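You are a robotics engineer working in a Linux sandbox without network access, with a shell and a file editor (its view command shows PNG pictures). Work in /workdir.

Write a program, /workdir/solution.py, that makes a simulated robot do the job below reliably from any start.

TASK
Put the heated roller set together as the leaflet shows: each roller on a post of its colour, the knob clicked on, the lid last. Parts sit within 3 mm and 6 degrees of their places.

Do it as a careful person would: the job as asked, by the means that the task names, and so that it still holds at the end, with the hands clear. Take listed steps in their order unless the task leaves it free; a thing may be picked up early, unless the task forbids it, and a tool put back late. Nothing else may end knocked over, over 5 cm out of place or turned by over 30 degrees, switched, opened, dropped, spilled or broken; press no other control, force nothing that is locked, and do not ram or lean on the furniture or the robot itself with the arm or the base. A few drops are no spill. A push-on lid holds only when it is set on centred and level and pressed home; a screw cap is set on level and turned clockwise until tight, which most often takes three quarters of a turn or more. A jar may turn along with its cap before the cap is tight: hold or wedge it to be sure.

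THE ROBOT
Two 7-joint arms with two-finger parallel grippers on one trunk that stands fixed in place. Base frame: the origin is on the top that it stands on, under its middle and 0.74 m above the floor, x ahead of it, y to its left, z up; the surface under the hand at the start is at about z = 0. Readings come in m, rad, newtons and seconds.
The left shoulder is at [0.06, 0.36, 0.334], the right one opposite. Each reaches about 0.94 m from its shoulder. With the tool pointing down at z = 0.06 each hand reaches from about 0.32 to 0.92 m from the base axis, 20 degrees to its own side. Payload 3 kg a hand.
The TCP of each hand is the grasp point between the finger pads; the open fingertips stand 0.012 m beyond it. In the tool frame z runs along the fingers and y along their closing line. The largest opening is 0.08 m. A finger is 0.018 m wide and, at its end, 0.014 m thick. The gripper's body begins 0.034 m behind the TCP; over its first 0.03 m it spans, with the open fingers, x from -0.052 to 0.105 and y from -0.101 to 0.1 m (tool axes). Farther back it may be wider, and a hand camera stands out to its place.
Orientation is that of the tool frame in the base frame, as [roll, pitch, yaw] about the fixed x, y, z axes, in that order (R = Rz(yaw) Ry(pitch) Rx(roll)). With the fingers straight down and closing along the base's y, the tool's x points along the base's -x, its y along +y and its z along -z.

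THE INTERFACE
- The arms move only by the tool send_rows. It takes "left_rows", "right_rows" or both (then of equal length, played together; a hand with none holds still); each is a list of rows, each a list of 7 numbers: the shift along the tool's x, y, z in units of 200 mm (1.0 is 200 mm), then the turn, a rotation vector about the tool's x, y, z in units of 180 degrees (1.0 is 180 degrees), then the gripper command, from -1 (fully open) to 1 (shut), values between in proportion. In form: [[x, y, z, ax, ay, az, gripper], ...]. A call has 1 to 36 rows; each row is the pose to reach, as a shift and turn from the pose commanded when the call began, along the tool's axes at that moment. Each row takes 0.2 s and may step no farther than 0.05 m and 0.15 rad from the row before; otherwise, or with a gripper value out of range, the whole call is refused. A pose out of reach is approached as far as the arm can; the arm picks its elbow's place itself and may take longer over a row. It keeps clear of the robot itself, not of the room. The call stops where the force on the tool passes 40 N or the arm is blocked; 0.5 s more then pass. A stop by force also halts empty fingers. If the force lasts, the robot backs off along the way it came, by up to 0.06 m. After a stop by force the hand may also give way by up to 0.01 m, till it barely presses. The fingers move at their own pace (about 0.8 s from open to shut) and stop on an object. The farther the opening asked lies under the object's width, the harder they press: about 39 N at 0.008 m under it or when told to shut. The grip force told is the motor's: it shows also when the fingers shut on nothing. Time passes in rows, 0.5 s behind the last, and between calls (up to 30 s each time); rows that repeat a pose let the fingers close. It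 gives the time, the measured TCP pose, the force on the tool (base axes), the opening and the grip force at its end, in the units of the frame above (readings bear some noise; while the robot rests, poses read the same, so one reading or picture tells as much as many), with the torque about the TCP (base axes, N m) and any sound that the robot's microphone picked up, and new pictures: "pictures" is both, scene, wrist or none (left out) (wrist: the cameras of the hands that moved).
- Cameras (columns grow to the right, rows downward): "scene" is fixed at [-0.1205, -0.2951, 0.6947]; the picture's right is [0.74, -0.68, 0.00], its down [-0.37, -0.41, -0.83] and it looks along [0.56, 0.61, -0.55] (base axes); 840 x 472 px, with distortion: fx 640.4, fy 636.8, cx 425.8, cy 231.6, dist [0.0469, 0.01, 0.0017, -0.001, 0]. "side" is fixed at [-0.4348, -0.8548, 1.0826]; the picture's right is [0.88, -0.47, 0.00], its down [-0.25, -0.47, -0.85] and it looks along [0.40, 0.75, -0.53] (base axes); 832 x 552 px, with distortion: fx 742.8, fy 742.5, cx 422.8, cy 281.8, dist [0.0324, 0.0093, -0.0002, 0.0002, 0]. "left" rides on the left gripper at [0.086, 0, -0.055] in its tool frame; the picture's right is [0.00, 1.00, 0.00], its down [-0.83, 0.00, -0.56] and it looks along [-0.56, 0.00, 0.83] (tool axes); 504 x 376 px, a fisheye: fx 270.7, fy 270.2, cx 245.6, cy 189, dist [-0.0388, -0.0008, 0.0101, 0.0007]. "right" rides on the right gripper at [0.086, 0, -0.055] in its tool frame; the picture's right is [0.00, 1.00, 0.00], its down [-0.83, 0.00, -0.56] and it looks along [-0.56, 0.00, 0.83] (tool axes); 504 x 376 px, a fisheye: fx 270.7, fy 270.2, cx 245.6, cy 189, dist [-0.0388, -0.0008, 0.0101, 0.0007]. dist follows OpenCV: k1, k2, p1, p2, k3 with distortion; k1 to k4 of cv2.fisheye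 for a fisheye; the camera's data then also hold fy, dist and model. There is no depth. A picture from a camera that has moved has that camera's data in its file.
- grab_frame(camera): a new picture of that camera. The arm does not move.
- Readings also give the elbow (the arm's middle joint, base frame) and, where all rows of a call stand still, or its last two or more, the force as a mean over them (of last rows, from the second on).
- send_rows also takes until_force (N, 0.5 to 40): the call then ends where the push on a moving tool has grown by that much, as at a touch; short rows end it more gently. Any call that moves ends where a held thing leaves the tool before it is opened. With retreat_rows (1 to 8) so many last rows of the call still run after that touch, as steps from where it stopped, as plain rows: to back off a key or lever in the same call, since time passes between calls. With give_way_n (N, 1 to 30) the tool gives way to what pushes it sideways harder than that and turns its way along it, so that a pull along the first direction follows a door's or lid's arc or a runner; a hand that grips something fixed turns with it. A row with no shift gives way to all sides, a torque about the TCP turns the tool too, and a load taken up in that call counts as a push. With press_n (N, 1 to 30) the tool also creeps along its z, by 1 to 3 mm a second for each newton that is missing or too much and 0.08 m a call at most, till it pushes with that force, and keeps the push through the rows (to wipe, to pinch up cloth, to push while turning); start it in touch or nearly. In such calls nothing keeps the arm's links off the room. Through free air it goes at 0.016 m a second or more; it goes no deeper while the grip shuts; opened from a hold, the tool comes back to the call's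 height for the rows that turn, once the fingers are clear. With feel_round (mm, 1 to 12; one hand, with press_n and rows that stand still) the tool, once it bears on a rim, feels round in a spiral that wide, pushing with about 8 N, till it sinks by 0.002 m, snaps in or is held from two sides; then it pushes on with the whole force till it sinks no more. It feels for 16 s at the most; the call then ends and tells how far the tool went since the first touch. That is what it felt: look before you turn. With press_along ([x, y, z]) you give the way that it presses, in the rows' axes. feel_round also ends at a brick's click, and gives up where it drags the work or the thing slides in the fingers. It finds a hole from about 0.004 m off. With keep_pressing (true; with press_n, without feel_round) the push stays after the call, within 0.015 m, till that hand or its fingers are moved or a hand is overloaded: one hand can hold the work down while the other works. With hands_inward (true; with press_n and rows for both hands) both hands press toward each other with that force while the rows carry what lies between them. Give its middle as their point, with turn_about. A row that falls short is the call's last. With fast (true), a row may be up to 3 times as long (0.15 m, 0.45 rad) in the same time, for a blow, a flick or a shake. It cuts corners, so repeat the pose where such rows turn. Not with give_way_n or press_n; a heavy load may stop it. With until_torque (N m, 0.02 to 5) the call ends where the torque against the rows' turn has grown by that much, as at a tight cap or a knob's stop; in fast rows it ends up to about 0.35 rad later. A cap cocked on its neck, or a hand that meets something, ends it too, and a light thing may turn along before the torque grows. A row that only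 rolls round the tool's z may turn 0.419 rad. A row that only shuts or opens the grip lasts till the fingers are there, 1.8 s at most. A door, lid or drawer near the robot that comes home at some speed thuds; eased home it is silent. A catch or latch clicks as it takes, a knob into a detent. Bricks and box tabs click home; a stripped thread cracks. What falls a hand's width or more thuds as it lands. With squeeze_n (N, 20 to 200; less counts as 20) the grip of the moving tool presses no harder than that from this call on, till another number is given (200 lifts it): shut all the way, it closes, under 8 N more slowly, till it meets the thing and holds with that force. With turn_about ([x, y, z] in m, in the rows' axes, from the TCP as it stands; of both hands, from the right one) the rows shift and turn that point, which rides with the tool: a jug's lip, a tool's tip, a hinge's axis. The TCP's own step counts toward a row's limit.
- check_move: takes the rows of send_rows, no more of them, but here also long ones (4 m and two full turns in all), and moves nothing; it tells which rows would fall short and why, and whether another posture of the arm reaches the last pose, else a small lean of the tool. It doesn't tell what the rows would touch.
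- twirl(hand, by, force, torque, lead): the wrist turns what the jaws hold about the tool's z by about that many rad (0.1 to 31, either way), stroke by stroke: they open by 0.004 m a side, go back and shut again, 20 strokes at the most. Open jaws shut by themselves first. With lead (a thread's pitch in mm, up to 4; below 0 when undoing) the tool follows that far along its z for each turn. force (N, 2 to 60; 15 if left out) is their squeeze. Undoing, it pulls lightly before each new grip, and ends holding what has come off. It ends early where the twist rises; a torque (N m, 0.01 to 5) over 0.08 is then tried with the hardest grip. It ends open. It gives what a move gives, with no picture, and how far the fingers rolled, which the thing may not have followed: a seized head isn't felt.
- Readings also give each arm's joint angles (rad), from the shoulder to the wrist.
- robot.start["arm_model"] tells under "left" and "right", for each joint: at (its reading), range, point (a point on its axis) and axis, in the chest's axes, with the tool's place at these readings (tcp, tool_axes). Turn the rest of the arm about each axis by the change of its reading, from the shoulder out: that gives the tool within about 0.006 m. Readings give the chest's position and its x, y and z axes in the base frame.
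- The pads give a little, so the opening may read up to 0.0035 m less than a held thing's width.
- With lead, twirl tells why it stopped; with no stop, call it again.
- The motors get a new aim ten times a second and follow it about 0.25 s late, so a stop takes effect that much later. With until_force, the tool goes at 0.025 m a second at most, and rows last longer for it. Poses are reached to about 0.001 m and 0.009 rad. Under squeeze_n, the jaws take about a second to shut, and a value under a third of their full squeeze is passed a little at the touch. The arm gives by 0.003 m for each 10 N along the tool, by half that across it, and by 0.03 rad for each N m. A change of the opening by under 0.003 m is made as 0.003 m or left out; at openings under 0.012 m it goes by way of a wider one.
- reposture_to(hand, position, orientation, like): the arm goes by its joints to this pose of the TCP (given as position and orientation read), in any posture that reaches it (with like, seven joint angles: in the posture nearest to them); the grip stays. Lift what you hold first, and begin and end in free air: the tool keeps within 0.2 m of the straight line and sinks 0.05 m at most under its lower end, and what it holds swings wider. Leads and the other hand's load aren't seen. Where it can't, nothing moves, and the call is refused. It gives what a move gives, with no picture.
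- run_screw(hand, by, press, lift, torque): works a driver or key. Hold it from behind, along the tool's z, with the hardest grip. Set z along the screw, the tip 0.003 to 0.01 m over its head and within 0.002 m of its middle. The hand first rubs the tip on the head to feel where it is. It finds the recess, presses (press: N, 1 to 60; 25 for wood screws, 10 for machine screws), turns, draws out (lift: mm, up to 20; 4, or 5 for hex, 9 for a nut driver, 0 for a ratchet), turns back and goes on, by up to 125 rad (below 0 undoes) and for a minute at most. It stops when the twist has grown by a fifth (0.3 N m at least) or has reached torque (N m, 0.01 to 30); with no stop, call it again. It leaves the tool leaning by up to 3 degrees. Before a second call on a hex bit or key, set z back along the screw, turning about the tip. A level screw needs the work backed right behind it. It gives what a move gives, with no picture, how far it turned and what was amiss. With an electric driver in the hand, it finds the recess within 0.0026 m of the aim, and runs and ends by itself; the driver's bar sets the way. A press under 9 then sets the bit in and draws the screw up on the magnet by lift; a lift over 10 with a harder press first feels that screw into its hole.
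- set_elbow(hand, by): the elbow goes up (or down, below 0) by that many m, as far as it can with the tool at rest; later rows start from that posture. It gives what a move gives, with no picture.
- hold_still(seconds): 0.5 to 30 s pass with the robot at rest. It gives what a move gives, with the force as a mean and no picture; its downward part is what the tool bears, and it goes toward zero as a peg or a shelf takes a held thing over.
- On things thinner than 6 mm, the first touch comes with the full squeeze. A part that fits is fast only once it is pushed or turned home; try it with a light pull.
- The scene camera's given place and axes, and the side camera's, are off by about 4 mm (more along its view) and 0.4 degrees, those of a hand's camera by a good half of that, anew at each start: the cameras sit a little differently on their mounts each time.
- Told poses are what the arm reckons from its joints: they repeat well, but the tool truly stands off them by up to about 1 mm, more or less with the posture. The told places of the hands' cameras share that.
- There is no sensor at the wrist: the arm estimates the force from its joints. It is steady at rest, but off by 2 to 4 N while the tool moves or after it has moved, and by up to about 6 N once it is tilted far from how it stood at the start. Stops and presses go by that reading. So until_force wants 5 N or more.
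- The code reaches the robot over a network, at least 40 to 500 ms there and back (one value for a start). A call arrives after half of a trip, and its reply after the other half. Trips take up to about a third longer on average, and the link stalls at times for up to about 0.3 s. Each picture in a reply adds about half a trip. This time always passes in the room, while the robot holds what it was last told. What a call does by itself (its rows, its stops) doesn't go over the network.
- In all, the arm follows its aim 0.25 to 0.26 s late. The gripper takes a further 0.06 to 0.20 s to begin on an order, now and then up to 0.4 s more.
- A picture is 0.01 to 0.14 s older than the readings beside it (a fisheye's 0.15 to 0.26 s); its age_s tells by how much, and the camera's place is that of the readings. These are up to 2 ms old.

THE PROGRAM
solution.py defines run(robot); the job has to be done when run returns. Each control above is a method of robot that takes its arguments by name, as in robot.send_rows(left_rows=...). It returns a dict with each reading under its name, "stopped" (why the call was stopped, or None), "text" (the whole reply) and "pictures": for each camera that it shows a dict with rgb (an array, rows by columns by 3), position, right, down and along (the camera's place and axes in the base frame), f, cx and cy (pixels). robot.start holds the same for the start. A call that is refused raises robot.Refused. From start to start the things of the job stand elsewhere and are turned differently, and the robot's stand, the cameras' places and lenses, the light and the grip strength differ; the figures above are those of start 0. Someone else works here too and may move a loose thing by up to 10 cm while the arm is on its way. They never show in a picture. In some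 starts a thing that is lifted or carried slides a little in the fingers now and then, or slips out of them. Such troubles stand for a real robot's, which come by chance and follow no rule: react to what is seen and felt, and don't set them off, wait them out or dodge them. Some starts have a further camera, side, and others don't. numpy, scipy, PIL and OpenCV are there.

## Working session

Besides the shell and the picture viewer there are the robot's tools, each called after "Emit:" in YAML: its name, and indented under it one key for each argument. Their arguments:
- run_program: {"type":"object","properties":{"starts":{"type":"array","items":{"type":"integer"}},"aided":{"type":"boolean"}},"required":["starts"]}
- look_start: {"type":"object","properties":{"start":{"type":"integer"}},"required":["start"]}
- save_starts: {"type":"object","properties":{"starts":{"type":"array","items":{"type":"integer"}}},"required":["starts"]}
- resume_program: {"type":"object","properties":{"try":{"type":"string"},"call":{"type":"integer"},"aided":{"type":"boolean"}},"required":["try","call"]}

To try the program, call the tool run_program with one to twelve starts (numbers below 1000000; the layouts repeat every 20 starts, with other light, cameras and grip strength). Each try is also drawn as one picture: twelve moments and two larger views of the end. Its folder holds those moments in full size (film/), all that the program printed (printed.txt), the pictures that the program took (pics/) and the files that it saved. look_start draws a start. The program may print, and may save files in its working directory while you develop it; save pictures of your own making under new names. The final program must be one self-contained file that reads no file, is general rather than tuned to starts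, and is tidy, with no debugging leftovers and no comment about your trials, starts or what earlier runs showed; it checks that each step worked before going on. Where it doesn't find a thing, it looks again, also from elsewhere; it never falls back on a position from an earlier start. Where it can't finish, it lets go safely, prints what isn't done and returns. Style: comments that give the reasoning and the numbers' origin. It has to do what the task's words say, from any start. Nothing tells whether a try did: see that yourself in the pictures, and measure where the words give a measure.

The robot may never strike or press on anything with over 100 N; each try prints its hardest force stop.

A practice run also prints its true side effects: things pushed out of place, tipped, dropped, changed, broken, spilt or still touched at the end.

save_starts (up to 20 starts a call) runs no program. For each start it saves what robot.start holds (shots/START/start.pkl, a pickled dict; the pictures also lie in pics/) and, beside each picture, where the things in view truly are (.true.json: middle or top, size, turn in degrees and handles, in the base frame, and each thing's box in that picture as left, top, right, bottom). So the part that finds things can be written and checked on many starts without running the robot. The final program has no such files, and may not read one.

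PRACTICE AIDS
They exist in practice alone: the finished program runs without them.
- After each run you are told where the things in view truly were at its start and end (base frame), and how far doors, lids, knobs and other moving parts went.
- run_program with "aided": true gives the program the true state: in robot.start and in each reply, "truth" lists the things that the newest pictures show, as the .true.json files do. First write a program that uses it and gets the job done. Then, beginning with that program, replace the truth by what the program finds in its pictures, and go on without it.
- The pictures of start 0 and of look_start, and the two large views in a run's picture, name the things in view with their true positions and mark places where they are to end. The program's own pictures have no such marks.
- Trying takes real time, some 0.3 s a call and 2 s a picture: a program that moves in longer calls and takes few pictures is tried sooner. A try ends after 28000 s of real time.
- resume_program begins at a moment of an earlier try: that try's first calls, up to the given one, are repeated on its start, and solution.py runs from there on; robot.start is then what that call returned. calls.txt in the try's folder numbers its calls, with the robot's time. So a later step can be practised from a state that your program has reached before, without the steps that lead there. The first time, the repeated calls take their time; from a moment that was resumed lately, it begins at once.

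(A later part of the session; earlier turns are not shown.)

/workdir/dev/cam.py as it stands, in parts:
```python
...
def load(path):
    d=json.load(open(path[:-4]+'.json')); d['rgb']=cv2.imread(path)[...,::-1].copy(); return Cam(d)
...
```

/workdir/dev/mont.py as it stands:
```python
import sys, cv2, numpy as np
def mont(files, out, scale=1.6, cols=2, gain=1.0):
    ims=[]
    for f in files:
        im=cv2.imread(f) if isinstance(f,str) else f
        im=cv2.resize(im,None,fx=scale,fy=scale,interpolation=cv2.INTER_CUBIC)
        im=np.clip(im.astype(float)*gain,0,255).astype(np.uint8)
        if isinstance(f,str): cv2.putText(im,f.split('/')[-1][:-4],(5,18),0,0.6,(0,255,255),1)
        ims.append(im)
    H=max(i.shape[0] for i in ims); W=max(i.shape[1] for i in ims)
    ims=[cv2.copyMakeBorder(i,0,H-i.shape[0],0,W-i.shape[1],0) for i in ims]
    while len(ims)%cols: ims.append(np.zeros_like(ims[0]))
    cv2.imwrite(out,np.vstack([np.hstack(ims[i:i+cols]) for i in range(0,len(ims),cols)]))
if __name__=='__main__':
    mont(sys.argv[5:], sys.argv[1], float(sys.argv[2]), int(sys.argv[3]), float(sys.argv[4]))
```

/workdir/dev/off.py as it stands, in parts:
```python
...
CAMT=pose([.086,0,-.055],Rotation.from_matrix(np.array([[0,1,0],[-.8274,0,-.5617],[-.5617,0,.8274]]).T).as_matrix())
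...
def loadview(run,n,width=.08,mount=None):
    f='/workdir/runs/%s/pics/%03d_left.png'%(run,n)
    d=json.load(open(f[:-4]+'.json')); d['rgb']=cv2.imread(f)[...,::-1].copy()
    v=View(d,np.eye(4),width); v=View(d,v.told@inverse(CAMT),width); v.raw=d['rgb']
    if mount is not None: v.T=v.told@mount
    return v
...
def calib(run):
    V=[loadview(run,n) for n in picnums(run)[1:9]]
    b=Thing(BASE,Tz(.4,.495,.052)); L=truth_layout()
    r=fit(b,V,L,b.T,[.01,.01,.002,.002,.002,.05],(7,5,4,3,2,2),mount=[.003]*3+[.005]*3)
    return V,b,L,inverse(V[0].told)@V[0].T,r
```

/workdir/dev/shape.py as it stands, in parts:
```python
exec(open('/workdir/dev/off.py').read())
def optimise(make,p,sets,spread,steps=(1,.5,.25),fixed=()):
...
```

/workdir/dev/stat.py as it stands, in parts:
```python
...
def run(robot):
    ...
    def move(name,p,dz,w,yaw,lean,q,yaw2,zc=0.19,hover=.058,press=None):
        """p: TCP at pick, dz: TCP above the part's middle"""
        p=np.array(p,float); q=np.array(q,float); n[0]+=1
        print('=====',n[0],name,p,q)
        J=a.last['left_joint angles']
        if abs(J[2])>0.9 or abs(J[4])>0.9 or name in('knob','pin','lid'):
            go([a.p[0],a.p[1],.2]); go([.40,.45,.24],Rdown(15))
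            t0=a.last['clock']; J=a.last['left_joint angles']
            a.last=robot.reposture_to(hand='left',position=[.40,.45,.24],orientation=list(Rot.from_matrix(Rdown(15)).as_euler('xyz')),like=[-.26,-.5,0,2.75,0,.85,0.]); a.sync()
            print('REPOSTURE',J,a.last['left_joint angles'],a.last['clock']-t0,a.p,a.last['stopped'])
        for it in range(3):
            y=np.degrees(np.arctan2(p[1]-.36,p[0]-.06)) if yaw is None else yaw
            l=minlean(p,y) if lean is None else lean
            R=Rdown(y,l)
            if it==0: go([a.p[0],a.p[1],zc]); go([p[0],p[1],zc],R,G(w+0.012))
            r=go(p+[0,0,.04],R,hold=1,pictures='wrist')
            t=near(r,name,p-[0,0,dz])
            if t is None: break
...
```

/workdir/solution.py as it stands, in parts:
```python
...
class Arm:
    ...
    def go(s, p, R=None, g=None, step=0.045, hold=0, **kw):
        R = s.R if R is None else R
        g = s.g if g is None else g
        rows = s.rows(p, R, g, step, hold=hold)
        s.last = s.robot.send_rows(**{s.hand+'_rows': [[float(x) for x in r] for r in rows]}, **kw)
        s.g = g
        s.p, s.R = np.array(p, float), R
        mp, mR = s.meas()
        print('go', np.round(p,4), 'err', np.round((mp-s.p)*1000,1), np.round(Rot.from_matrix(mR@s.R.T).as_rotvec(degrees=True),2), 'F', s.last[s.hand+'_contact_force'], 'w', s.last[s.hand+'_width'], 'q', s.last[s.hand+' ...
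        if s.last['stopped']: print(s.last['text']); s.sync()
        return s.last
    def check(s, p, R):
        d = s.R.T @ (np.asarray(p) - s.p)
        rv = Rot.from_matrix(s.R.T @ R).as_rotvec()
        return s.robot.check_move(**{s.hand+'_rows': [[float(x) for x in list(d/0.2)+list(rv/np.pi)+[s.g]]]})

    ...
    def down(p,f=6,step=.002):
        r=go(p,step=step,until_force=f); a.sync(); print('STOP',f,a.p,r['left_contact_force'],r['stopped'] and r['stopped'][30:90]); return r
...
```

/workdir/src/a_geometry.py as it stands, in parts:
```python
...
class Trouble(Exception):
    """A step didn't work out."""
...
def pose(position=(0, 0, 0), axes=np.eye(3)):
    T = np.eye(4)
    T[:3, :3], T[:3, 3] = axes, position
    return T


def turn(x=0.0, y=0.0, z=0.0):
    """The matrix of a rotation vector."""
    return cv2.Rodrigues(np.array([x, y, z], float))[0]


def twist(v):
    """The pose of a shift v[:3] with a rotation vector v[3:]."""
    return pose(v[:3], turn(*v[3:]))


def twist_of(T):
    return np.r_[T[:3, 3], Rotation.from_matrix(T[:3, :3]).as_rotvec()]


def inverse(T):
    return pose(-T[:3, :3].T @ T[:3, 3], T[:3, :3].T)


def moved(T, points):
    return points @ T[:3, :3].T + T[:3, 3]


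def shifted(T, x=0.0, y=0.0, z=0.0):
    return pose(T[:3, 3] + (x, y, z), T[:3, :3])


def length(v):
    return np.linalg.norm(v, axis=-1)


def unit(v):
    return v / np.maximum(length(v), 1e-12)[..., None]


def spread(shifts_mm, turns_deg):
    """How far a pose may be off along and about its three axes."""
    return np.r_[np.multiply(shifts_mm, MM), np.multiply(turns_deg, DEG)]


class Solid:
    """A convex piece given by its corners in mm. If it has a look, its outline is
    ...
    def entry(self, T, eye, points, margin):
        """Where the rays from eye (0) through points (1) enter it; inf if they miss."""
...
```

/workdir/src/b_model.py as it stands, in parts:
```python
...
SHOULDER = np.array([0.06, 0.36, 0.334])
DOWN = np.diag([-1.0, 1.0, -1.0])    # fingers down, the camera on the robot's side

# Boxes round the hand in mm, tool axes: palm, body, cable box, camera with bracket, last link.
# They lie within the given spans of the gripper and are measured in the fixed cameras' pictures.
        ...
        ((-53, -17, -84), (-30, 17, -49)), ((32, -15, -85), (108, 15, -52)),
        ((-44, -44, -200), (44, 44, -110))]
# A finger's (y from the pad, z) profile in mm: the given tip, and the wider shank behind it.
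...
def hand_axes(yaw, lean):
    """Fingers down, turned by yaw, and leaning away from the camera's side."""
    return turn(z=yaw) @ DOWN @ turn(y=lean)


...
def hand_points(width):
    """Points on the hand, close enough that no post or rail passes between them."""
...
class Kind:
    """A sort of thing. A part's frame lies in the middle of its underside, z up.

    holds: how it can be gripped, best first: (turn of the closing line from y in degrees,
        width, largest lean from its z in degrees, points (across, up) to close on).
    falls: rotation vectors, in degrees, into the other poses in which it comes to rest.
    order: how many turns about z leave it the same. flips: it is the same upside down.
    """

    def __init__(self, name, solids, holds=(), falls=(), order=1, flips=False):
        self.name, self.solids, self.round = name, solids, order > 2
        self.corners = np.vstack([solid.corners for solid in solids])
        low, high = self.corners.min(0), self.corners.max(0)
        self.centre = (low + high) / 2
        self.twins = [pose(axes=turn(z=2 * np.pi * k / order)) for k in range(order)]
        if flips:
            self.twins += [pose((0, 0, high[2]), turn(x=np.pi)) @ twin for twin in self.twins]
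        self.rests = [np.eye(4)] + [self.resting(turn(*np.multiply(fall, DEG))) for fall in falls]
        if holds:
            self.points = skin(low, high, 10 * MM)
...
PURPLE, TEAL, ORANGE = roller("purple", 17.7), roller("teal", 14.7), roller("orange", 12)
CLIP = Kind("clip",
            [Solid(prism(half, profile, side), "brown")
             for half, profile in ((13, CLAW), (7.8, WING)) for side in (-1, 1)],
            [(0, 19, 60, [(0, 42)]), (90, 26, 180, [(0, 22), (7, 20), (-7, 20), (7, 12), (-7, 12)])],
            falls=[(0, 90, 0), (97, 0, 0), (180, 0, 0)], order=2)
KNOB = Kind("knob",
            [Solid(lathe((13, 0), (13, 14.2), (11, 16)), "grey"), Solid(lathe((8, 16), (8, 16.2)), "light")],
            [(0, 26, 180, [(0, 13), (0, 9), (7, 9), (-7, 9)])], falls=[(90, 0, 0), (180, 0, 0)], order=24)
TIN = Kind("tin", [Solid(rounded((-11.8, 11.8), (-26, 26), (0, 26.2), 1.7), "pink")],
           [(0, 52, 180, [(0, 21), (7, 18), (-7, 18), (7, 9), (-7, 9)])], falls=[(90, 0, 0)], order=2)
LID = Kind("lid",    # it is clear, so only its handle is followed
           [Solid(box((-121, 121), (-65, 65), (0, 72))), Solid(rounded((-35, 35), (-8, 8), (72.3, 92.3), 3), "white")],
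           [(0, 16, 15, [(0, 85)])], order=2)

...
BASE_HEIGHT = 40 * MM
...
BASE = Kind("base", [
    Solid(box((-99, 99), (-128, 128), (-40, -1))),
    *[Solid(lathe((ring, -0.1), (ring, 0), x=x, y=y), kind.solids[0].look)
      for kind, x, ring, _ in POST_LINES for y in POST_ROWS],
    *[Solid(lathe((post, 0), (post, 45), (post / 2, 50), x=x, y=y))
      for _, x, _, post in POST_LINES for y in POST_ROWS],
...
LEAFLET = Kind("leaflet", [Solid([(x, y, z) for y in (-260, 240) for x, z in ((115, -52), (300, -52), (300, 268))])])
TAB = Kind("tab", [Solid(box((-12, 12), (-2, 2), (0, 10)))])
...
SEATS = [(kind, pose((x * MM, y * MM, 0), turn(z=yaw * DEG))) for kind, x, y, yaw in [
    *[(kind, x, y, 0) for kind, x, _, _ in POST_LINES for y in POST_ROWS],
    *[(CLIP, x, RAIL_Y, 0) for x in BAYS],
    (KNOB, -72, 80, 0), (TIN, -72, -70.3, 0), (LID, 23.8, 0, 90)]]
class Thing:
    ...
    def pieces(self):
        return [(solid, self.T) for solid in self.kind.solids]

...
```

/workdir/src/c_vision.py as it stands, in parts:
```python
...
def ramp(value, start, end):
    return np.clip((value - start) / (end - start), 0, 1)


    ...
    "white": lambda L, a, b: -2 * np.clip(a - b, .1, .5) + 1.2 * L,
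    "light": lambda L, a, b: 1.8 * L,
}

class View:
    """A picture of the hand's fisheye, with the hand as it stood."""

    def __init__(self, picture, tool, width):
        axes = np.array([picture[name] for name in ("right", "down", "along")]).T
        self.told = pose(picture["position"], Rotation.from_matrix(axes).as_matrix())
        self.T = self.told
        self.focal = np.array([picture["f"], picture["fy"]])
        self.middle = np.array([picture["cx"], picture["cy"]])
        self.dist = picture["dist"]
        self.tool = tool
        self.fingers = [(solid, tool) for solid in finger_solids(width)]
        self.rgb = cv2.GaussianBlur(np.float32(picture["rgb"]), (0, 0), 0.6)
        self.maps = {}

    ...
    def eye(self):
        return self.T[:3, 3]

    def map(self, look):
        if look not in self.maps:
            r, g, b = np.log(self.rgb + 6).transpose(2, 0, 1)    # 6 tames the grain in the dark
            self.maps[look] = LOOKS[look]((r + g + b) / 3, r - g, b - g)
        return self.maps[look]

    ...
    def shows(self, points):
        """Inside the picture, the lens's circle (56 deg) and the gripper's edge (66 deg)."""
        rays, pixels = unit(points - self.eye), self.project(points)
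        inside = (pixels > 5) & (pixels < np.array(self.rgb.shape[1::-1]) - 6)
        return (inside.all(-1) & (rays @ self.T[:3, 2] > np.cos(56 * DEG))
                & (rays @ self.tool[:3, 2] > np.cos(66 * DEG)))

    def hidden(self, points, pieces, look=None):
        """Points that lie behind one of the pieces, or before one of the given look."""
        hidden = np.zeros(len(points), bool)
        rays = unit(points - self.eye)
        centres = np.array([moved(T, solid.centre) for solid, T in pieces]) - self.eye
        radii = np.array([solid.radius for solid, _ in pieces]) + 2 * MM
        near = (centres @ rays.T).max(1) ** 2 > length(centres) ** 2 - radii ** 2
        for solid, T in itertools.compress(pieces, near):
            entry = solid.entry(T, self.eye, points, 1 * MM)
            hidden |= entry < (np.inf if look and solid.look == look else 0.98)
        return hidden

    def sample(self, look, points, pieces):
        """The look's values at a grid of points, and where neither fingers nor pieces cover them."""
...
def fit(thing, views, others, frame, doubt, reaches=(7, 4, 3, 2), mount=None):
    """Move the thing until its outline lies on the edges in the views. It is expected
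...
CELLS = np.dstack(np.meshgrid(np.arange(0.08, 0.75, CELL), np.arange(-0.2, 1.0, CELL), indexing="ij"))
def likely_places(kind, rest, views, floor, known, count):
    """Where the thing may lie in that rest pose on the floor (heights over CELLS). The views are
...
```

```bash
cd /workdir; python3 - <<'EOF'
p='/workdir/src/b_model.py'; s=open(p).read()
s=s.replace("((-44, -44, -200), (44, 44, -110))]","((-44, -44, -150), (44, 44, -110)), ((-55, -55, -250), (55, 55, -150))]")
s=s.replace("camera with bracket, last link.","camera with bracket, last two links.")
s=s.replace("(-40, -1)","(-40, 0)")
s=s.replace('''    order: how many turns about z leave it the same. flips: it is the same upside down.
    """

    def __init__(self, name, solids, holds=(), falls=(), order=1, flips=False):
        self.name, self.solids, self.round = name, solids, order > 2''','''    order: how many turns about z leave it the same. flips: it is the same upside down.
    shown: the share of its outline that usually shows as edges (less for gloss and pale on pale).
    """

    def __init__(self, name, solids, holds=(), falls=(), order=1, flips=False, shown=0.95):
        self.name, self.solids, self.round, self.shown = name, solids, order > 2, shown''')
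s=s.replace("(180, 0, 0)], order=2)","(180, 0, 0)], order=2, shown=0.65)").replace("[(0, 85)])], order=2)","[(0, 85)])], order=2, shown=0.75)")
open(p,'w').write(s)
p='/workdir/src/c_vision.py'; s=open(p).read()
s=s.replace('''            entry = solid.entry(T, self.eye, points, 1 * MM)
            hidden |= entry < (np.inf if look and solid.look == look else 0.98)''','''            behind = (1 - solid.entry(T, self.eye, points, 1 * MM)) * length(points - self.eye)
            hidden |= behind > (-np.inf if solid.look == look else 3 * MM)''')
s=s.replace("def hidden(self, points, pieces, look=None):","def hidden(self, points, pieces, look):")
s=s.replace("def __init__(self, picture, tool, width):","def __init__(self, picture, tool, width, mount):").replace("        self.T = self.told\n","        self.T = self.told @ mount\n")
open(p,'w').write(s)
p='/workdir/dev/off.py'; s=open(p).read()
s=s.replace("View(d,np.eye(4),width)","View(d,np.eye(4),width,np.eye(4))").replace("inverse(CAMT),width)","inverse(CAMT),width,np.eye(4))")
open(p,'w').write(s)
EOF
cat > src/d_plan.py <<'EOF'


# ------------------------------------------------------------------ planning

APPROACH_GAP = 10 * MM    # the fingers come down this much wider than the part
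RELEASE_GAP = 5 * MM      # and leave it with this much, to stay off its neighbours


class Relief:
    """The height of some solids as a map. The hand goes straight down and up, so the way to
    a pose is free if the hand stands above the map there."""

    CORNER, SHAPE, STEP = np.array([-0.15, -0.35]), (700, 1000), 1.5 * MM

    def __init__(self, pieces):
        heights, sky = np.zeros(self.SHAPE, np.float32), np.array([0.4, 0.4, 1000])
        for solid, T in pieces:
            cells = np.array(self.cells(moved(T, solid.corners)))
            window = tuple(slice(low, high + 1) for low, high in zip(cells.min(1), cells.max(1)))
            xy = np.dstack(np.mgrid[window]) * self.STEP + self.CORNER
            tops = (1 - solid.entry(T, sky, np.dstack([xy, 0 * xy[..., 0]]), 0)) * sky[2]
            heights[window] = np.maximum(heights[window], tops)
        self.widened = {0: heights}

    def cells(self, points):
        cells = np.clip((points[..., :2] - self.CORNER) / self.STEP + 0.5, 0, np.subtract(self.SHAPE, 1))
        return cells[..., 0].astype(int), cells[..., 1].astype(int)

    def heights(self, points, margin=0):
        """The greatest height within margin of each point."""
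        if margin not in self.widened:
            size = 2 * round(margin / self.STEP) + 1
            self.widened[margin] = cv2.dilate(self.widened[0], cv2.getStructuringElement(cv2.MORPH_ELLIPSE, (size, size)))
        return self.widened[margin][self.cells(points)]

    def room(self, poses, points, margin):
        """How far a body made of these points could sink from each of the poses."""
        rooms = [np.zeros(0)]
        for k in range(0, len(poses), 300):
            some = np.array(poses[k:k + 300])
            places = points @ some[:, :3, :3].transpose(0, 2, 1) + some[:, None, :3, 3]
            rooms.append((places[..., 2] - self.heights(places, margin)).min(1))
        return np.concatenate(rooms)


def wrist_of(tools):
    """The wrist lies 0.207 m behind the TCP and 0.088 m aside, toward the shoulder (arm model)."""
    along = tools[..., :3, 2]
    point = tools[..., :3, 3] - 0.207 * along
    toward = SHOULDER - point
    return point + 0.088 * unit(toward - along * (toward * along).sum(-1, keepdims=True))


def slack(tools):
    """How far the wrist is from where the elbow is folded shut or stretched (elbow's range)."""
    distance = length(wrist_of(tools) - SHOULDER)
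    return np.minimum(distance - 0.222, 0.68 - distance)


def bearings(tools):
    """The direction from the shoulder, and the hand's turn from it as the last joint makes it."""
    out = tools[..., :3, 3] - SHOULDER
    azimuth = np.arctan2(out[..., 1], out[..., 0])
    yaw = np.arctan2(-tools[..., 0, 1], tools[..., 1, 1])
    return azimuth, (yaw - azimuth + 225 * DEG) % (360 * DEG) - 225 * DEG


def arc(start, end):
    """Tool poses round the shoulder, bulging out where the arm would fold up on the way."""
    def polar(T):
        azimuth, spin = bearings(T)
        lean = twist_of(pose(axes=hand_axes(azimuth + spin, 0).T @ T[:3, :3]))[3:]
        return np.r_[azimuth, spin, length((T[:3, 3] - SHOULDER)[:2]), T[2, 3], lean]

    a, b = polar(start), polar(end)
    change = np.abs((b - a) * (1, 0.5, 3, 0, 1, 1, 1)).max()
    poses = []
    for share in np.linspace(0, 1, min(int(change / 0.1) + 2, 13))[1:-1]:
        azimuth, spin, radius, z, *lean = a + share * (b - a)
        out = np.array([np.cos(azimuth), np.sin(azimuth), 0])
        T = pose(SHOULDER * (1, 1, 0) + radius * out + z * UP, hand_axes(azimuth + spin, 0) @ turn(*lean))
        while slack(T) < 0.04 * np.sin(np.pi * share) * min(change, 1) and radius < 0.5:
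            T, radius = shifted(T, *(3 * MM * out)), radius + 3 * MM
        poses.append(T)
    return poses + [end]


def flight(start, end, relief, points, lowest):
    """Straight up from start and across to over end, as low as clears everything."""
    height = max(start[2, 3], end[2, 3])
    for _ in range(2):    # the arc changes with its height
        start, end = (shifted(T, z=height - T[2, 3]) for T in (start, end))
        poses = [start] + arc(start, end)
        dense = [T for a, b in zip(poses, poses[1:]) for T in line(a, b, 10 * MM)]
        bottom = min((points @ T[2, :3]).min() for T in poses) + height
        height += max(0, 10 * MM - relief.room([start] + dense, points, 12 * MM).min(), lowest - bottom)
    return [shifted(T, z=height - T[2, 3]) for T in poses]


def line(start, end, step):
    """Poses from start to end, at most step or 0.12 rad apart (a row may turn 0.15 rad)."""
    way = twist_of(inverse(start) @ end)
    count = int(max(length(way[:3]) / step, length(way[3:]) / 0.12)) + 1
    return [start @ twist(way * k / count) for k in range(1, count + 1)]


def grip_costs(kind, places, relief, gap, barred):
    """For each place of a part and each grip, how awkward the hand stands; inf if it can't."""
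    tools = np.array(places)[:, None] @ kind.grips
    lean, spin = np.arccos(np.clip(-tools[..., 2, 2], -1, 1)), bearings(tools)[1]
    costs = (lean / (25 * DEG)) ** 2 + ((spin + 15 * DEG) / (100 * DEG)) ** 2
    # The fingers pass the part only if they are level. The last joint turns from -209 to 119 degrees.
    fine = (lean < 62 * DEG) & (np.abs(tools[..., 2, 1]) < 0.3) & (np.abs(spin + 45 * DEG) < 150 * DEG)
    tools, costs = tools[fine], costs[fine]
    reach = np.min([slack(tools + pose((0, 0, z), 0)) for z in np.arange(0, 0.17, 0.04)], axis=0)
    costs += 2 * ramp(reach, 0.025, 0)
    costs[(reach < 0) | (wrist_of(tools)[:, 2] < 0.17)] = np.inf    # the forearm stays over the set
    for T in barred:
        costs[np.abs((tools - T) * (1, 1, 1, 10)).max((1, 2)) < 0.25] = np.inf
    widths = np.broadcast_to(kind.widths, fine.shape)[fine]
    for width in np.unique(widths):
        hand = hand_points(width + gap)
        for margin, least, fee in ((3 * MM, 1.5 * MM, np.inf), (4.5 * MM, 3 * MM, 2), (9 * MM, 4 * MM, 1)):
            todo = np.flatnonzero((widths == width) & np.isfinite(costs))
            costs[todo[relief.room(tools[todo], hand, margin) < least]] += fee
    table = np.full(fine.shape, np.inf)
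    table[fine] = costs
    return table


class Move:
    """Take a part by a grip, seen as its twin, and bring it to a place."""

    def __init__(self, cost, part, twin, grip, place, final):
        self.cost, self.part, self.place, self.final = cost, part, place, final
        self.grip = twin @ part.kind.grips[grip]
        self.width = part.kind.widths[grip]
        self.place = place @ inverse(twin)


def plan(part, seat, relief, spots, barred):
    """The best first move toward the seat: straight there if one grip suits both ends, else to
    one of the spots in the open, in a pose from which the part can go on (set upright, say)."""
    kind = part.kind
    twins = kind.twins if kind.round else kind.twins[:1]    # the other grips are listed from both sides
    here = grip_costs(kind, [part.T @ twin for twin in twins], relief, APPROACH_GAP, barred) + kind.costs

    def best(places, costs, final):
        totals = here.min(0) + costs
        place, grip = np.unravel_index(totals.argmin(), totals.shape)
        if np.isfinite(totals[place, grip]):
            return Move(totals[place, grip], part, twins[here[:, grip].argmin()], grip, places[place], final)

    places = [seat @ twin for twin in kind.twins]
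    finish = grip_costs(kind, places, relief, RELEASE_GAP, barred)
    move = best(places, finish, True)
    for rests in (kind.rests[:1], kind.rests):
        if move or np.isinf(here).all() or not spots:
            break
        places = [pose(spot, turn(z=yaw * DEG)) @ rest for spot in spots for yaw in range(0, 360, 30) for rest in rests]
        table = grip_costs(kind, places, relief, APPROACH_GAP, barred)
        table[relief.room(places, kind.points, 12 * MM) < -1 * MM] = np.inf
        onward = finish
        for _ in range(2):    # a part that lies upside down takes two stops
            onward = table + (table + kind.costs + onward.min(0)).min(1, keepdims=True) + 10
            move = move or best(places, onward, False)
    return move
EOF
cat > src/e_arm.py <<'EOF'


# ------------------------------------------------------------------ moving

class Arm:
    """Rows count from the commanded pose. They are worked out from the measured one, so a
    second, short move to the same pose takes out the servo's error."""

    def __init__(self, robot, side):
        self.robot, self.side = robot, side
        self.opening = 0.08
        self.holding = None    # the width of what is in the fingers
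        self.heard = ""
        self.read(robot.start)

    def read(self, reply):
        self.reply = reply
        axes = Rotation.from_euler("xyz", reply[self.side + "_orientation"]).as_matrix()
        self.tool = pose(reply[self.side + "_position"], axes)
        self.width = reply[self.side + "_width"]
        self.heard += reply["text"].partition("heard")[2]

    def rows(self, poses):
        ways = [twist_of(inverse(self.tool) @ T) for T in poses]
        grip = float(np.clip(1 - self.opening / 0.04, -1, 1))
        return {self.side + "_rows": [[*(way[:3] / 0.2).tolist(), *(way[3:] / np.pi).tolist(), grip] for way in ways]}

    def send(self, poses, **options):
        """Play some poses. Tells whether a touch ended them."""
        self.read(self.robot.send_rows(**self.rows(poses), **options))
        stopped = self.reply["stopped"]
        if self.holding and ("left the tool" in (stopped or "") or self.width < self.holding - 5 * MM):
            self.holding = None
            raise Trouble("the part slipped out of the fingers")
        if stopped and "until_force" not in options:
            raise Trouble(stopped)
        miss = twist_of(inverse(self.tool) @ poses[-1])
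        if not stopped and (length(miss[:3]) > 10 * MM or length(miss[3:]) > 5 * DEG):
            raise Trouble("the arm fell short")
        return bool(stopped)

    def follow(self, poses, step=30 * MM, **options):
        """Pass through the poses, in calls that stay under half a turn."""
        for _ in range(20):
            steps = [(k, T) for k, ends in enumerate(zip([self.tool] + poses, poses)) for T in line(*ends, step)]
            most = 36 if options else 24
            touched = self.send([T for _, T in steps[:most]], **options)
            if touched or len(steps) <= most:
                return touched
            poses = poses[steps[most][0]:]
        raise Trouble("the arm doesn't arrive")

    def go(self, target, step=20 * MM):
        self.follow([target], step)

    def feel(self, target, force, step):
        """Go until something pushes back. Short steps make a soft touch."""
        return self.follow([target], step, until_force=force)

    def grip(self, opening):
        self.opening, self.holding = opening, None
        self.send([self.tool])

    def picture(self):
        """The fisheye's picture is up to 0.26 s old, so rest before it is taken."""
        self.send([self.tool], pictures="wrist")
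        return self.reply["pictures"][self.side]

    def reaches(self, poses):
        return "every row is in reach" in self.robot.check_move(**self.rows(poses))["text"]

    @property
    def twisted(self):
        """The arm picks its elbow as it goes; the two roll joints can wind up toward their limits."""
        joints = self.reply[self.side + "_joint angles"]
        return max(abs(joints[2]), abs(joints[4])) > 0.9

    def untwist(self):
        """Take the posture with both roll joints straight, where the tool stands."""
        azimuth = float(bearings(self.tool)[0])
        self.read(self.robot.reposture_to(
            hand=self.side, position=self.tool[:3, 3].tolist(),
            orientation=Rotation.from_matrix(self.tool[:3, :3]).as_euler("xyz").tolist(),
            like=[-azimuth, -0.5, 0, 2.75, 0, 0.85, 0]))
EOF
cat > src/f_job.py <<'EOF'


# ------------------------------------------------------------------ the job

def lookout(azimuth, radius, spin, lean, z=0.26):
    """A pose of the hand round the shoulder, in degrees and m."""
    out = np.array([np.cos(azimuth * DEG), np.sin(azimuth * DEG), 0])
    return pose(SHOULDER * (1, 1, 0) + radius * out + z * UP, hand_axes((azimuth + spin) * DEG, lean * DEG))


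# The first sweep sees all that the arm works on from two sides; the others are for what it misses.
SWEEPS = [[lookout(azimuth, 0.35, 0, 30) for azimuth in (50, 20, -10, -40)],
          [lookout(azimuth, 0.44, 0, 10, 0.24) for azimuth in (-50, -15, 20, 55)],
          [lookout(azimuth, 0.36, spin, 10, 0.22) for azimuth, spin in ((40, -90), (0, -90), (-35, -90), (-35, 90), (5, 90))]]
HOME = lookout(15, 0.35, -15, 15, 0.25)

# How far off a pose may be: a part that was seen before, one that is only guessed, and one in
# the fingers (tool axes; the pads fix y and two turns, and a slide goes along z or about y).
SEEN = spread((2, 2, 0.7), (0.3, 0.3, 4))
GUESSED = spread((8, 8, 4), (0.3, 0.3, 25))
HELD = spread((1.5, 0.7, 3), (0.5, 2.5, 0.7))

# Shifts in mm to try when a part stops short of its seat, in rounds with a look before each.
# The seats have about 1 mm of play.
SEARCH = [[(0, 0)] + [(r * np.cos(a), r * np.sin(a)) for a in np.array(angles) * DEG]
          for r, angles in ((1.0, (90, 270, 0, 180)), (1.7, (45, 225, 135, 315)), (2.6, range(0, 360, 45)))]


class Job:
    def __init__(self, robot):
        self.robot = robot
        self.arm = Arm(robot, "left")
        self.mount = np.eye(4)    # the camera's true place from its told one
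        self.base = None
        self.board = None
        self.fixed = []           # base, leaflet and tabs
        self.parts = []
        self.spots = []           # bare places to set a part down on
        self.barred = []          # tool poses that the arm turned out not to reach
        self.load = None          # the part in the fingers, and its pose in them
        self.clicked = False

    # -------------------------------------------------------------- what is where

    def others(self, part):
        return [thing for thing in self.fixed + self.parts if thing is not part]

    def relief(self, without=None):
        things = self.others(without) + ([self.board] if self.board else [])
        return Relief([piece for thing in things for piece in thing.pieces])

    def in_seat(self, part, seat):
        """Within the task's 3 mm and 6 degrees."""
        for twin in part.kind.twins:
            off = twist_of(inverse(self.base.T @ seat) @ part.T @ twin)
            turned = length(off[3:5] if part.kind.round else off[3:])
            if length(off[:3]) < 3 * MM and turned < 6 * DEG:
                return part.kind is not KNOB or self.clicked
        return False

    def left_to_do(self):
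        """The empty seats in the leaflet's order, and the loose parts."""
        seats, loose = [], list(self.parts)
        for kind, seat in SEATS:
            seated = [part for part in loose if part.kind is kind and self.base and self.in_seat(part, seat)]
            if seated:
                loose.remove(seated[0])
            else:
                seats.append((kind, seat))
        return seats, loose

    def look(self):
        return View(self.arm.picture(), self.arm.tool, self.arm.width, self.mount)

    def look_from(self, T):
        self.fly(T)
        self.arm.go(T)
        return self.look()

    def match(self, thing, views, doubt):
        """Fit a thing where it lies. Gives its support, about 1 for a good match, and how many
        points of its outline were in view."""
        share, seen = fit(thing, views, self.others(thing), pose(thing.centre), doubt)
        return share / thing.kind.shown, seen

    def find_base(self):
        """Find the base by its coloured rings, and calibrate the camera's mount on them."""
        views = []
        for sweep in SWEEPS:
            views += [self.look_from(T) for T in sweep]
            floor = np.full(CELLS.shape[:2], BASE_HEIGHT + 10 * MM)    # on the table or on a board
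            bases = [Thing(BASE, T) for T in likely_places(BASE, np.eye(4), views, floor, [], 3)]
            supports = [fit(base, views, [], base.T, spread((10, 10, 10), (0.1, 0.1, 5)), (8, 6, 4, 3))[0] for base in bases]
            if bases and max(supports) > 0.45:
                break
        else:
            raise Trouble("the base isn't to be seen")
        self.base = base = bases[np.argmax(supports)]
        self.fixed = [base, Thing(LEAFLET, base.T)]
        # Seen from opposite sides, the mount's error (given as about 2 mm and 0.25 degrees) shows.
        over = base.T[:3, 3] + (0.02, 0, 0.13)
        views += [self.look_from(pose(over + (0, y, 0), hand_axes(yaw * DEG, lean * DEG)))
                  for y, yaw, lean in ((-0.03, -90, 0), (0, 0, 25), (0.05, 90, 10))]
        share, _ = fit(base, views, [], base.T, spread((5, 5, 3), (0.1, 0.1, 2)), (7, 5, 4, 3, 2, 2),
                       mount=spread((3, 3, 3), (0.3, 0.3, 0.3)))
        if share < 0.6:
            raise Trouble("the base isn't as the leaflet shows it")
        self.mount = inverse(views[0].told) @ views[0].T
        return views

    def lay_out(self, views):
        """Note what the parts stand on, and bare spots on it and beside it."""
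        corners = np.vstack([moved(inverse(self.base.T) @ part.T, part.kind.corners) for part in self.parts + [self.base]])
        low, high = corners.min(0) / MM - 25, corners.max(0) / MM + 25    # the board's usual margin
        plank = Solid(box((low[0], high[0]), (low[1], high[1]), (-60, -BASE_HEIGHT / MM)))
        self.board = Thing(Kind("board", [plank]), self.base.T)
        self.fixed += [Thing(TAB, part.T) for part in self.parts if part.kind is CLIP]
        relief = Relief(self.board.pieces)
        patch = np.dstack(np.meshgrid(*[np.linspace(-0.04, 0.04, 27)] * 2, [0])).reshape(27, 27, 3)
        for azimuth, radius in itertools.product(range(-60, 61, 8), (0.36, 0.42, 0.48)):
            spot = lookout(azimuth, radius, 0, 0, 0)[:3, 3]
            under = relief.heights(spot + patch)
            if np.ptp(under) > 3 * MM:
                continue
            # Beside the board the camera has to show a bare table: no colour varies there.
            samples = (view.sample("tint", spot + patch, []) for view in views)
            if under.min() > 3 * MM or any(free.all() and values.std() < 0.04 for values, free in samples):
                self.spots.append(spot + under.mean() * UP)

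    def roomiest_spots(self, relief):
        def clutter(spot):
            return sum(relief.heights(spot, margin) - spot[2] for margin in (0.03, 0.06, 0.12))

        free = [spot for spot in self.spots if relief.heights(spot, 0.03) < spot[2] + 3 * MM]
        return sorted(free, key=lambda spot: clutter(spot) + 0.2 * length(spot - self.base.centre))[:6:2]

    def find_parts(self, views):
        """Check the known parts against the views and look for the others. Tells whether all are found."""
        if self.board:
            floor = Relief([self.board.pieces[0], self.base.pieces[0]]).heights(CELLS)
        else:
            floor = np.full(CELLS.shape[:2], self.base.T[2, 3] - BASE_HEIGHT)
        doubtful = []
        for part in list(self.parts):
            support, seen = self.match(part, views, SEEN)
            if support < 0.8 and seen > 20:
                doubtful.append((support + 0.1, part))
        self.parts = [part for part in self.parts if all(part is not other for _, other in doubtful)]
        for kind in (PURPLE, TEAL, ORANGE, TIN, LID, CLIP, KNOB):    # the plainest to see come first
            missing = sum(other is kind for other, _ in SEATS) - sum(part.kind is kind for part in self.parts)
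            found = [(support, part) for support, part in doubtful if part.kind is kind]
            for rest in kind.rests if missing else []:
                for place in likely_places(kind, rest, views, floor, self.parts, missing + 3):
                    for yaw in (0,) if kind.round and rest[2, 2] ** 2 > 0.9 else (0, 45, 90, 135, 180):
                        part = Thing(kind, place @ pose(axes=turn(z=yaw * DEG)) @ rest)
                        support, seen = self.match(part, views, GUESSED)
                        found.append((support * seen / (seen + 10) - 0.1 * (rest[2, 2] < 0.9), part))
            for support, part in sorted(found, key=lambda pair: -pair[0]):
                if missing and support > 0.55 and all(length(part.centre - other.centre) > 0.02 for other in self.parts):
                    self.parts.append(part)
                    missing -= 1
        return len(self.parts) == len(SEATS)

    def survey(self, views=(), least=1):
        """Look over the table, from more sides while something is missing."""
        views = list(views)
        for count, sweep in enumerate(SWEEPS, 1):
            if count > 1 or not views:
                ordered = min(sweep, sweep[::-1], key=lambda poses: length(poses[0][:3, 3] - self.arm.tool[:3, 3]))
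                views += [self.look_from(T) for T in ordered]
            if count >= least and self.find_parts(views):
                break

    # -------------------------------------------------------------- handling

    def body(self, width):
        """Points on the hand and on what it holds, in the tool's frame."""
        points = hand_points(width)
        return np.vstack([points, moved(self.load[1], self.load[0].kind.points)]) if self.load else points

    def fly(self, target):
        """Go up and across to over the target. The empty hand also stays over the tallest
        roller, wherever someone may have put it."""
        arm = self.arm
        relief = self.relief(self.load and self.load[0])
        poses = flight(arm.tool, target, relief, self.body(arm.width), 0 if self.load else 0.09)
        if poses[0][2, 3] > arm.tool[2, 3] + 3 * MM:
            arm.go(poses[0])
        arm.follow(poses[1:])

    def untwist(self):
        self.fly(HOME)
        self.arm.go(HOME)
        self.arm.untwist()

    def in_reach(self, move):
        """Ask the arm about the whole move before it begins."""
        pick, put = move.part.T @ move.grip, move.place @ move.grip
        for again in (False, True):
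            if again or self.arm.twisted:
                self.untwist()
            ways = [[shifted(a, z=0.17 - a[2, 3]), *arc(*(shifted(T, z=0.17 - T[2, 3]) for T in (a, b))), b]
                    for a, b in ((self.arm.tool, pick), (pick, put))]
            if self.arm.reaches(ways[0] + ways[1]):
                return True
        self.barred.append(put if self.arm.reaches(ways[0]) else pick)
        return False

    def pick(self, move):
        arm, part = self.arm, move.part
        aim = part.T @ move.grip
        self.fly(aim)
        arm.opening = move.width + APPROACH_GAP
        bottom = moved(aim, hand_points(arm.opening))[:, 2].min()
        arm.go(shifted(aim, z=max(35 * MM, 0.09 - bottom)))
        view = self.look()
        for other in self.left_to_do()[1]:
            if length(other.centre - part.centre) < 0.16:
                before = other.T
                support, seen = self.match(other, [view], SEEN)
                if support < 0.5 and (seen > 40 or other is part):
                    raise Trouble(f"a {other.kind.name} isn't where it was")
                if other is not part:
                    other.T = before
        aim = part.T @ move.grip
        arm.go(shifted(aim, z=arm.tool[2, 3] - aim[2, 3]))
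        if arm.feel(aim, 8, 5 * MM) and arm.tool[2, 3] > aim[2, 3] + 3 * MM:
            raise Trouble(f"the hand met something beside the {part.kind.name}")
        arm.grip(0)
        if abs(arm.width - move.width + 1 * MM) > 3 * MM:
            raise Trouble(f"the fingers didn't close on the {part.kind.name}")
        arm.holding = arm.width
        # The pads centre and square the part; the rest of the hand's error stays in the grip.
        off = twist_of(inverse(arm.tool) @ aim) * (1, 0, 1, 0, 1, 0)
        self.load = (part, twist(off) @ inverse(move.grip))

    def aim_at(self, place, final):
        """Look at the held part and at the base in one picture, so that the camera's errors
        drop out. Gives the tool's pose with the part at its place."""
        part, held = self.load
        view = self.look()
        part.T = self.arm.tool @ held
        share, _ = fit(part, [view], self.others(part), self.arm.tool, HELD)
        if share > 0.4 * part.kind.shown:
            self.load = (part, inverse(self.arm.tool) @ part.T)
        if final and part.kind is not LID:
            base = Thing(BASE, self.base.T)
            share, _ = fit(base, [view], self.parts, pose(place[:3, 3]), spread((1, 1, 0.3), (0.05, 0.05, 0.1)), (4, 3, 2))
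            if share > 0.5:
                place = base.T @ inverse(self.base.T) @ place
        return place @ inverse(self.load[1])

    def hover(self, place):
        """Bring the held part to just over whatever stands in its place."""
        part, held = self.load
        depth = -self.relief(part).room([place], part.kind.points, 3 * MM)[0]
        self.arm.go(shifted(place @ inverse(held), z=max(depth, 0) + 6 * MM))

    def seat(self, place):
        """Feel the held part home, shifting it a little where it stops short."""
        arm = self.arm
        arm.heard = ""
        for shifts in SEARCH:
            self.hover(place)
            goal = self.aim_at(place, True)
            for x, y in np.multiply(shifts, MM):
                arm.go(shifted(goal, x, y, arm.tool[2, 3] - goal[2, 3]))
                for force in (6, 12):
                    arm.feel(shifted(goal, x, y, -5 * MM), force, 2 * MM)
                    if arm.tool[2, 3] < goal[2, 3] + 2.7 * MM:
                        if self.load[0].kind is not KNOB or self.click():
                            return
                        break
                arm.go(shifted(arm.tool, z=4 * MM))
        raise Trouble(f"the {self.load[0].kind.name} doesn't go home")

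    def click(self):
        """Press the knob harder and harder until it is heard to snap on."""
        for force in (15, 25, 33, 40):
            if "snap" not in self.arm.heard:
                self.arm.feel(shifted(self.arm.tool, z=-16 * MM), force, 1 * MM)    # the arm gives 3 mm per 10 N
        self.clicked = "snap" in self.arm.heard
        return self.clicked

    def set_down(self, place):
        self.hover(place)
        goal = self.aim_at(place, False)
        self.arm.go(shifted(goal, z=self.arm.tool[2, 3] - goal[2, 3]))
        if not self.arm.feel(shifted(goal, z=-18 * MM), 6, 2 * MM):    # the table is 12 mm under the board
            self.spots = [spot for spot in self.spots if length(spot - place[:3, 3]) > 0.05]
            raise Trouble("there is nothing to set the part on")

    def let_go(self):
        arm = self.arm
        arm.grip(arm.width + 1 * MM + RELEASE_GAP)
        self.load = None
        arm.go(shifted(arm.tool, z=40 * MM), 10 * MM)

    def carry_out(self, move):
        part = move.part
        self.pick(move)
        self.fly(move.place @ inverse(self.load[1]))
        if move.final:
            self.seat(move.place)
            part.T = move.place
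        else:
            self.set_down(move.place)
            part.T = self.arm.tool @ self.load[1]
        self.let_go()
        check = Thing(part.kind, part.T)
        share, _ = fit(check, [self.look()], self.others(part), pose(part.centre), SEEN)
        if share < 0.45 * part.kind.shown:
            raise Trouble(f"the {part.kind.name} didn't stay as it was put")

    def recover(self):
        """Get the hand empty and clear after a trouble."""
        arm = self.arm
        if self.load and arm.holding:
            part = self.load[0]
            self.park(part)
        elif self.load:
            self.parts.remove(self.load[0])
            self.load = None
        arm.grip(min(0.08, max(arm.width + RELEASE_GAP, arm.opening)))
        arm.go(shifted(arm.tool, z=max(0.2 - arm.tool[2, 3], 0)))

    def park(self, part):
        """Stand the held part on a bare spot."""
        held, relief = self.load[1], self.relief(part)
        rest = max(part.kind.rests, key=lambda rest: rest[2, :3] @ (self.arm.tool @ held)[2, :3])
        places = [pose(spot, turn(z=yaw * DEG)) @ rest for spot in self.roomiest_spots(relief) for yaw in range(0, 360, 30)]
        grip = np.abs(part.kind.grips - inverse(held)).sum((1, 2)).argmin()
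        place = places[grip_costs(part.kind, places, relief, RELEASE_GAP, self.barred)[:, grip].argmin()]
        self.fly(place @ inverse(held))
        self.set_down(place)
        part.T = self.arm.tool @ self.load[1]
        self.let_go()

    # -------------------------------------------------------------- the order of work

    def next_move(self, kind, seat, loose):
        for _ in range(8):
            moves = []
            for staged in (False, True):
                for part in loose:
                    if part.kind is kind:
                        relief = self.relief(part)
                        moves.append(plan(part, self.base.T @ seat, relief, self.roomiest_spots(relief) if staged else [], self.barred))
                if any(moves):
                    break
            else:
                raise Trouble(f"no {kind.name} can be gripped" if moves else f"a {kind.name} is missing")
            move = min(filter(None, moves), key=lambda move: move.cost)
            if self.in_reach(move):
                return move
        raise Trouble(f"no {kind.name} is in reach")

    def work(self):
        other = Arm(self.robot, "right")    # it waits on its own side
        other.go(pose((0.42, -0.40, max(other.tool[2, 3], 0.33)), DOWN), 40 * MM)
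        views = self.find_base()
        self.survey(views)
        self.lay_out(views)
        checked, setbacks = False, 0
        for _ in range(3 * len(SEATS)):
            seats, loose = self.left_to_do()
            if not seats or setbacks > 5:
                return
            try:
                if seats[0][0] is LID and not checked:    # the last chance to see that all is in place
                    self.survey()
                    checked = True
                    continue
                move = self.next_move(*seats[0], loose)
                self.carry_out(move)
                setbacks *= not move.final
            except (Trouble, self.robot.Refused) as trouble:
                print("Looking again:", trouble)
                setbacks += 1
                self.recover()
                self.survey(least=min(setbacks, len(SWEEPS)))


def run(robot):
    job = Job(robot)
    try:
        job.work()
        job.fly(HOME)
    except (Trouble, robot.Refused) as trouble:
        print("Stopped:", trouble)
    left = [kind.name for kind, _ in job.left_to_do()[0]]
    print("Not done: " + ", ".join(left) if left else "The set is together.")
EOF
python3 - <<'EOF'
p='/workdir/src/c_vision.py'; s=open(p).read()
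s=s.replace('''    "light": lambda L, a, b: 1.8 * L,''','''    "light": lambda L, a, b: 1.8 * L,
    "tint": lambda L, a, b: a - b,''')
open(p,'w').write(s)
EOF
cat > dev/hooks.py <<'EOF'


# ---- development hooks (not part of the final program)
import builtins, pickle, time, traceback
LOG = open('log.txt', 'w')
def log(*a): builtins.print(*a, file=LOG, flush=True)
def print(*a): log('PRINT', *a); builtins.print(*a)
np.set_printoptions(precision=1, suppress=True, linewidth=200)
def tw(T): return twist_of(T) * ([1000] * 3 + [1 / DEG] * 3)
def wrap(cls, name, after=None, before=None):
    f = getattr(cls, name) if cls else globals()[name]
    def g(*a, **k):
        s = before(*a, **k) if before else None
        r = f(*a, **k)
        if after: after(r, s, *a, **k)
        return r
    setattr(cls, name, g) if cls else globals().__setitem__(name, g)
NCALL = [0]; JOB = []
class Proxy:
    def __init__(s, r): s._r = r; s.start = r.start; s.Refused = r.Refused
    def __getattr__(s, n):
        f = getattr(s._r, n)
        def g(**k):
            NCALL[0] += 1; r = f(**k)
            if n == 'check_move' and 'every row is in reach' not in r['text']: log('CHECK', r['text'][:400])
            if n == 'reposture_to': log('REPOSTURE', r['left_joint angles'])
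            return r
        return g
def _send(r, s, arm, poses, **o):
    e = arm.tool[:3, 3] - poses[-1][:3, 3]
    log('  #%d t%.0f n%d' % (NCALL[0], arm.reply['clock'], len(poses)), arm.tool[:3, 3] * 1000, 'err', e * 1000, 'w%.1f' % (arm.width * 1000), 'F', np.array(arm.reply[arm.side + '_contact_force']), o or '', 'STOP' if r else '', arm.reply['text'].partition('heard')[2][:40].strip())
wrap(Arm, 'send', _send)
def _look(v, s, job):
    v.n = NCALL[0]
    pickle.dump(dict(n=v.n, tool=v.tool, width=job.arm.width, mount=job.mount, fixed=[(t.kind.name, t.T) for t in job.fixed], parts=[(t.kind.name, t.T) for t in job.parts], load=job.load and (job.parts.index(job.load[0]), job.load[1]), stage=[f.name for f in traceback.extract_stack() if f.name in ('survey', 'find_base', 'pick', 'aim_at', 'carry_out')][-1], T=v.told), open('looks.pkl', 'ab'))
wrap(Job, 'look', _look)
def _fit(r, T0, thing, views, others, frame, *a, **k):
    names = [f.name for f in traceback.extract_stack()]
    if 'find_parts' not in names:
        log('    fit', thing.kind.name, '%.2f %d' % r, 'at', thing.T[:3, 3] * 1000, 'by', tw(inverse(frame) @ thing.T @ inverse(T0) @ frame))
wrap(None, 'fit', _fit, lambda thing, *a, **k: thing.T)
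def _parts(r, t, job, views):
    log('PARTS', r, '%.1fs' % (time.process_time() - t), len(views))
    for p in job.parts:
        q = Thing(p.kind, p.T); sh, n = fit.__closure__[2].cell_contents(q, views, job.others(p), pose(p.centre), SEEN, (2,))
        log('   ', p.kind.name, p.centre * 1000, 'tilt %.0f yaw %.0f' % (np.arccos(np.clip(p.T[2, 2], -1, 1)) / DEG, np.arctan2(p.T[1, 0], p.T[0, 0]) / DEG), '%.2f %d' % (sh / p.kind.shown, n))
wrap(Job, 'find_parts', _parts, lambda *a: time.process_time())
def _lean(T): return 'yaw %.0f lean %.0f' % (sum(bearings(T)) / DEG, np.arctan2(T[2, 0] * -1, -T[2, 2]) / DEG * -1)
def _move(m, t, job, *a):
    log('MOVE', m.part.kind.name, m.part.centre * 1000, _lean(m.part.T @ m.grip), '->', moved(m.place, m.part.kind.centre) * 1000, _lean(m.place @ m.grip), 'final' if m.final else 'STAGE', 'cost %.1f w%.0f' % (m.cost, m.width * 1000), 'tcp', m.grip[:3, 3] * 1000, '%.1fs' % (time.process_time() - t))
wrap(Job, 'next_move', _move, lambda *a: time.process_time())
wrap(Job, 'find_base', lambda r, s, job: log('BASE', tw(job.base.T), 'mount', tw(job.mount)))
wrap(Job, 'lay_out', lambda r, s, job, v: log('SPOTS', *[s * 1000 for s in job.spots]))
_run = run
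def run(robot):
    t = time.time()
    try: _run(Proxy(robot))
    except Exception: log(traceback.format_exc()); builtins.print(traceback.format_exc()[-600:])
    log('END calls', NCALL[0], 'cpu %.0f real %.0f' % (time.process_time(), time.time() - t))
EOF
cat > build.sh <<'EOF'
#!/bin/sh
cd /workdir
if [ "$1" = dev ]; then cat src/*.py dev/hooks.py > solution.py; else cat src/*.py > solution.py; fi
python3 -m py_compile solution.py && rm -rf __pycache__ && wc -l solution.py
EOF
chmod +x build.sh
python3 - <<'EOF'
exec(open('/workdir/dev/off.py').read())
class R: start={'left_orientation':[3.14,0,3.14],'left_position':[.4,.4,.3],'left_width':.08,'text':''}
V,b,L,M,r=calib('013_start29')
job=Job(R); job.base=b; job.fixed=[b,Thing(LEAFLET,b.T)]
t=time.time(); print(job.find_parts(V[:7]),time.time()-t)
for p in job.parts: print(p.kind.name,p.centre*1000,twist_of(p.T)[3:]/DEG)
job.lay_out(V); print(np.array(job.spots)*1000)
job.in_reach=lambda m:True
def lean(T): return 'yaw %.0f lean %.0f' % (sum(bearings(T)) / DEG, np.arctan2(T[2, 0], -T[2, 2]) / DEG)
job.clicked=True
while True:
    seats,loose=job.left_to_do()
    if not seats: break
    t=time.time(); m=job.next_move(*seats[0],loose)
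    print(m.part.kind.name,m.part.centre*1000,lean(m.part.T@m.grip),'->',m.place[:3,3]*1000,lean(m.place@m.grip),m.final,'%.1f'%m.cost,m.width,m.grip[:3,3]*1000,'%.1fs'%(time.time()-t))
    m.part.T=m.place
EOF
```

```text
False 23.87289071083069
purple roller [441.92 319.6   43.46] [-0.   -0.   -0.45]
purple roller [297.75 250.71  43.46] [ 0.01  0.01 -0.72]
purple roller [225.97 181.65  43.46] [ 0.    0.   -3.58]
teal roller [441.73 250.31  43.46] [-0.   -0.01 -1.6 ]
teal roller [369.75 249.64  43.46] [ 0.    0.01 -4.21]
teal roller [297.87 182.18  43.46] [-0.    0.    0.86]
orange roller [369.79 319.08  43.46] [0.   0.   1.01]
orange roller [297.87 320.02  43.46] [-0.   -0.   -0.61]
orange roller [369.8  182.56  43.46] [ 0.   -0.    0.56]
tin [220.26 679.88  25.04] [-0.01  0.05  2.07]
lid [385.86 726.23  58.6 ] [0.04 0.02 0.75]
clip [240.72 590.06  35.03] [ -0.04   0.04 -90.15]
clip [240.97 409.4   34.39] [ 0.11  0.04 90.45]
clip [384.68 589.79  34.29] [   0.01   -0.   -122.85]
clip [241.07 529.87  34.19] [ 0.06 -0.01 90.85]
knob [221.27 764.45  21.28] [0.01 0.01 5.29]
[[240.    48.23   0.  ]
 [281.64  76.32   0.  ]
 [318.58  29.04   0.  ]
 [355.52 -18.25   0.  ]
 [362.12  68.24   0.  ]
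 [405.28  26.56   0.  ]
 [448.33  77.86   0.  ]
 [377.86 190.99  12.78]
 [398.29 236.87  12.76]
 [454.67 216.35  12.85]
 [412.13 285.15  12.72]
 [470.82 272.68  12.8 ]
 [419.12 334.89  12.67]
 [478.98 330.7   12.74]
 [419.12 385.11  12.61]
 [478.98 389.3   12.68]
 [412.13 434.85  12.54]
 [470.82 447.32  12.6 ]
 [398.29 483.13  12.47]
 [454.67 503.65  12.52]
 [377.86 529.01  12.4 ]
 [430.84 557.18  12.43]
 [483.81 585.35  12.46]
 [351.25 571.6   12.32]
 [399.79 606.87  12.33]
 [448.33 642.14  12.35]
 [318.96 610.08  12.23]
 [362.12 651.76  12.24]
 [405.28 693.44  12.24]
 [281.64 643.68  12.15]
 [318.58 690.96  12.14]
 [355.52 738.25  12.13]
 [240.   671.77  12.07]
 [270.   723.73  12.04]
 [300.   775.69  12.02]]
purple roller [441.92 319.6   43.46] yaw -15 lean -0 -> [465.87 587.56  52.43] yaw 45 lean -0 True 0.1 0.0354 [ 0.  0. 57.] 1.3s
purple roller [297.75 250.71  43.46] yaw -46 lean 20 -> [465.83 540.56  52.49] yaw 60 lean 20 True 2.5 0.0354 [ 0.97 -0.97 56.76] 0.6s
purple roller [225.97 181.65  43.46] yaw -64 lean 25 -> [465.78 493.56  52.54] yaw 60 lean 25 True 3.3 0.0354 [ 0.85 -1.46 56.63] 0.3sTraceback (most recent call last):
  File "<stdin>", line 14, in <module>
  File "solution.py", line 1084, in next_move
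Trouble: a purple roller is missing
```

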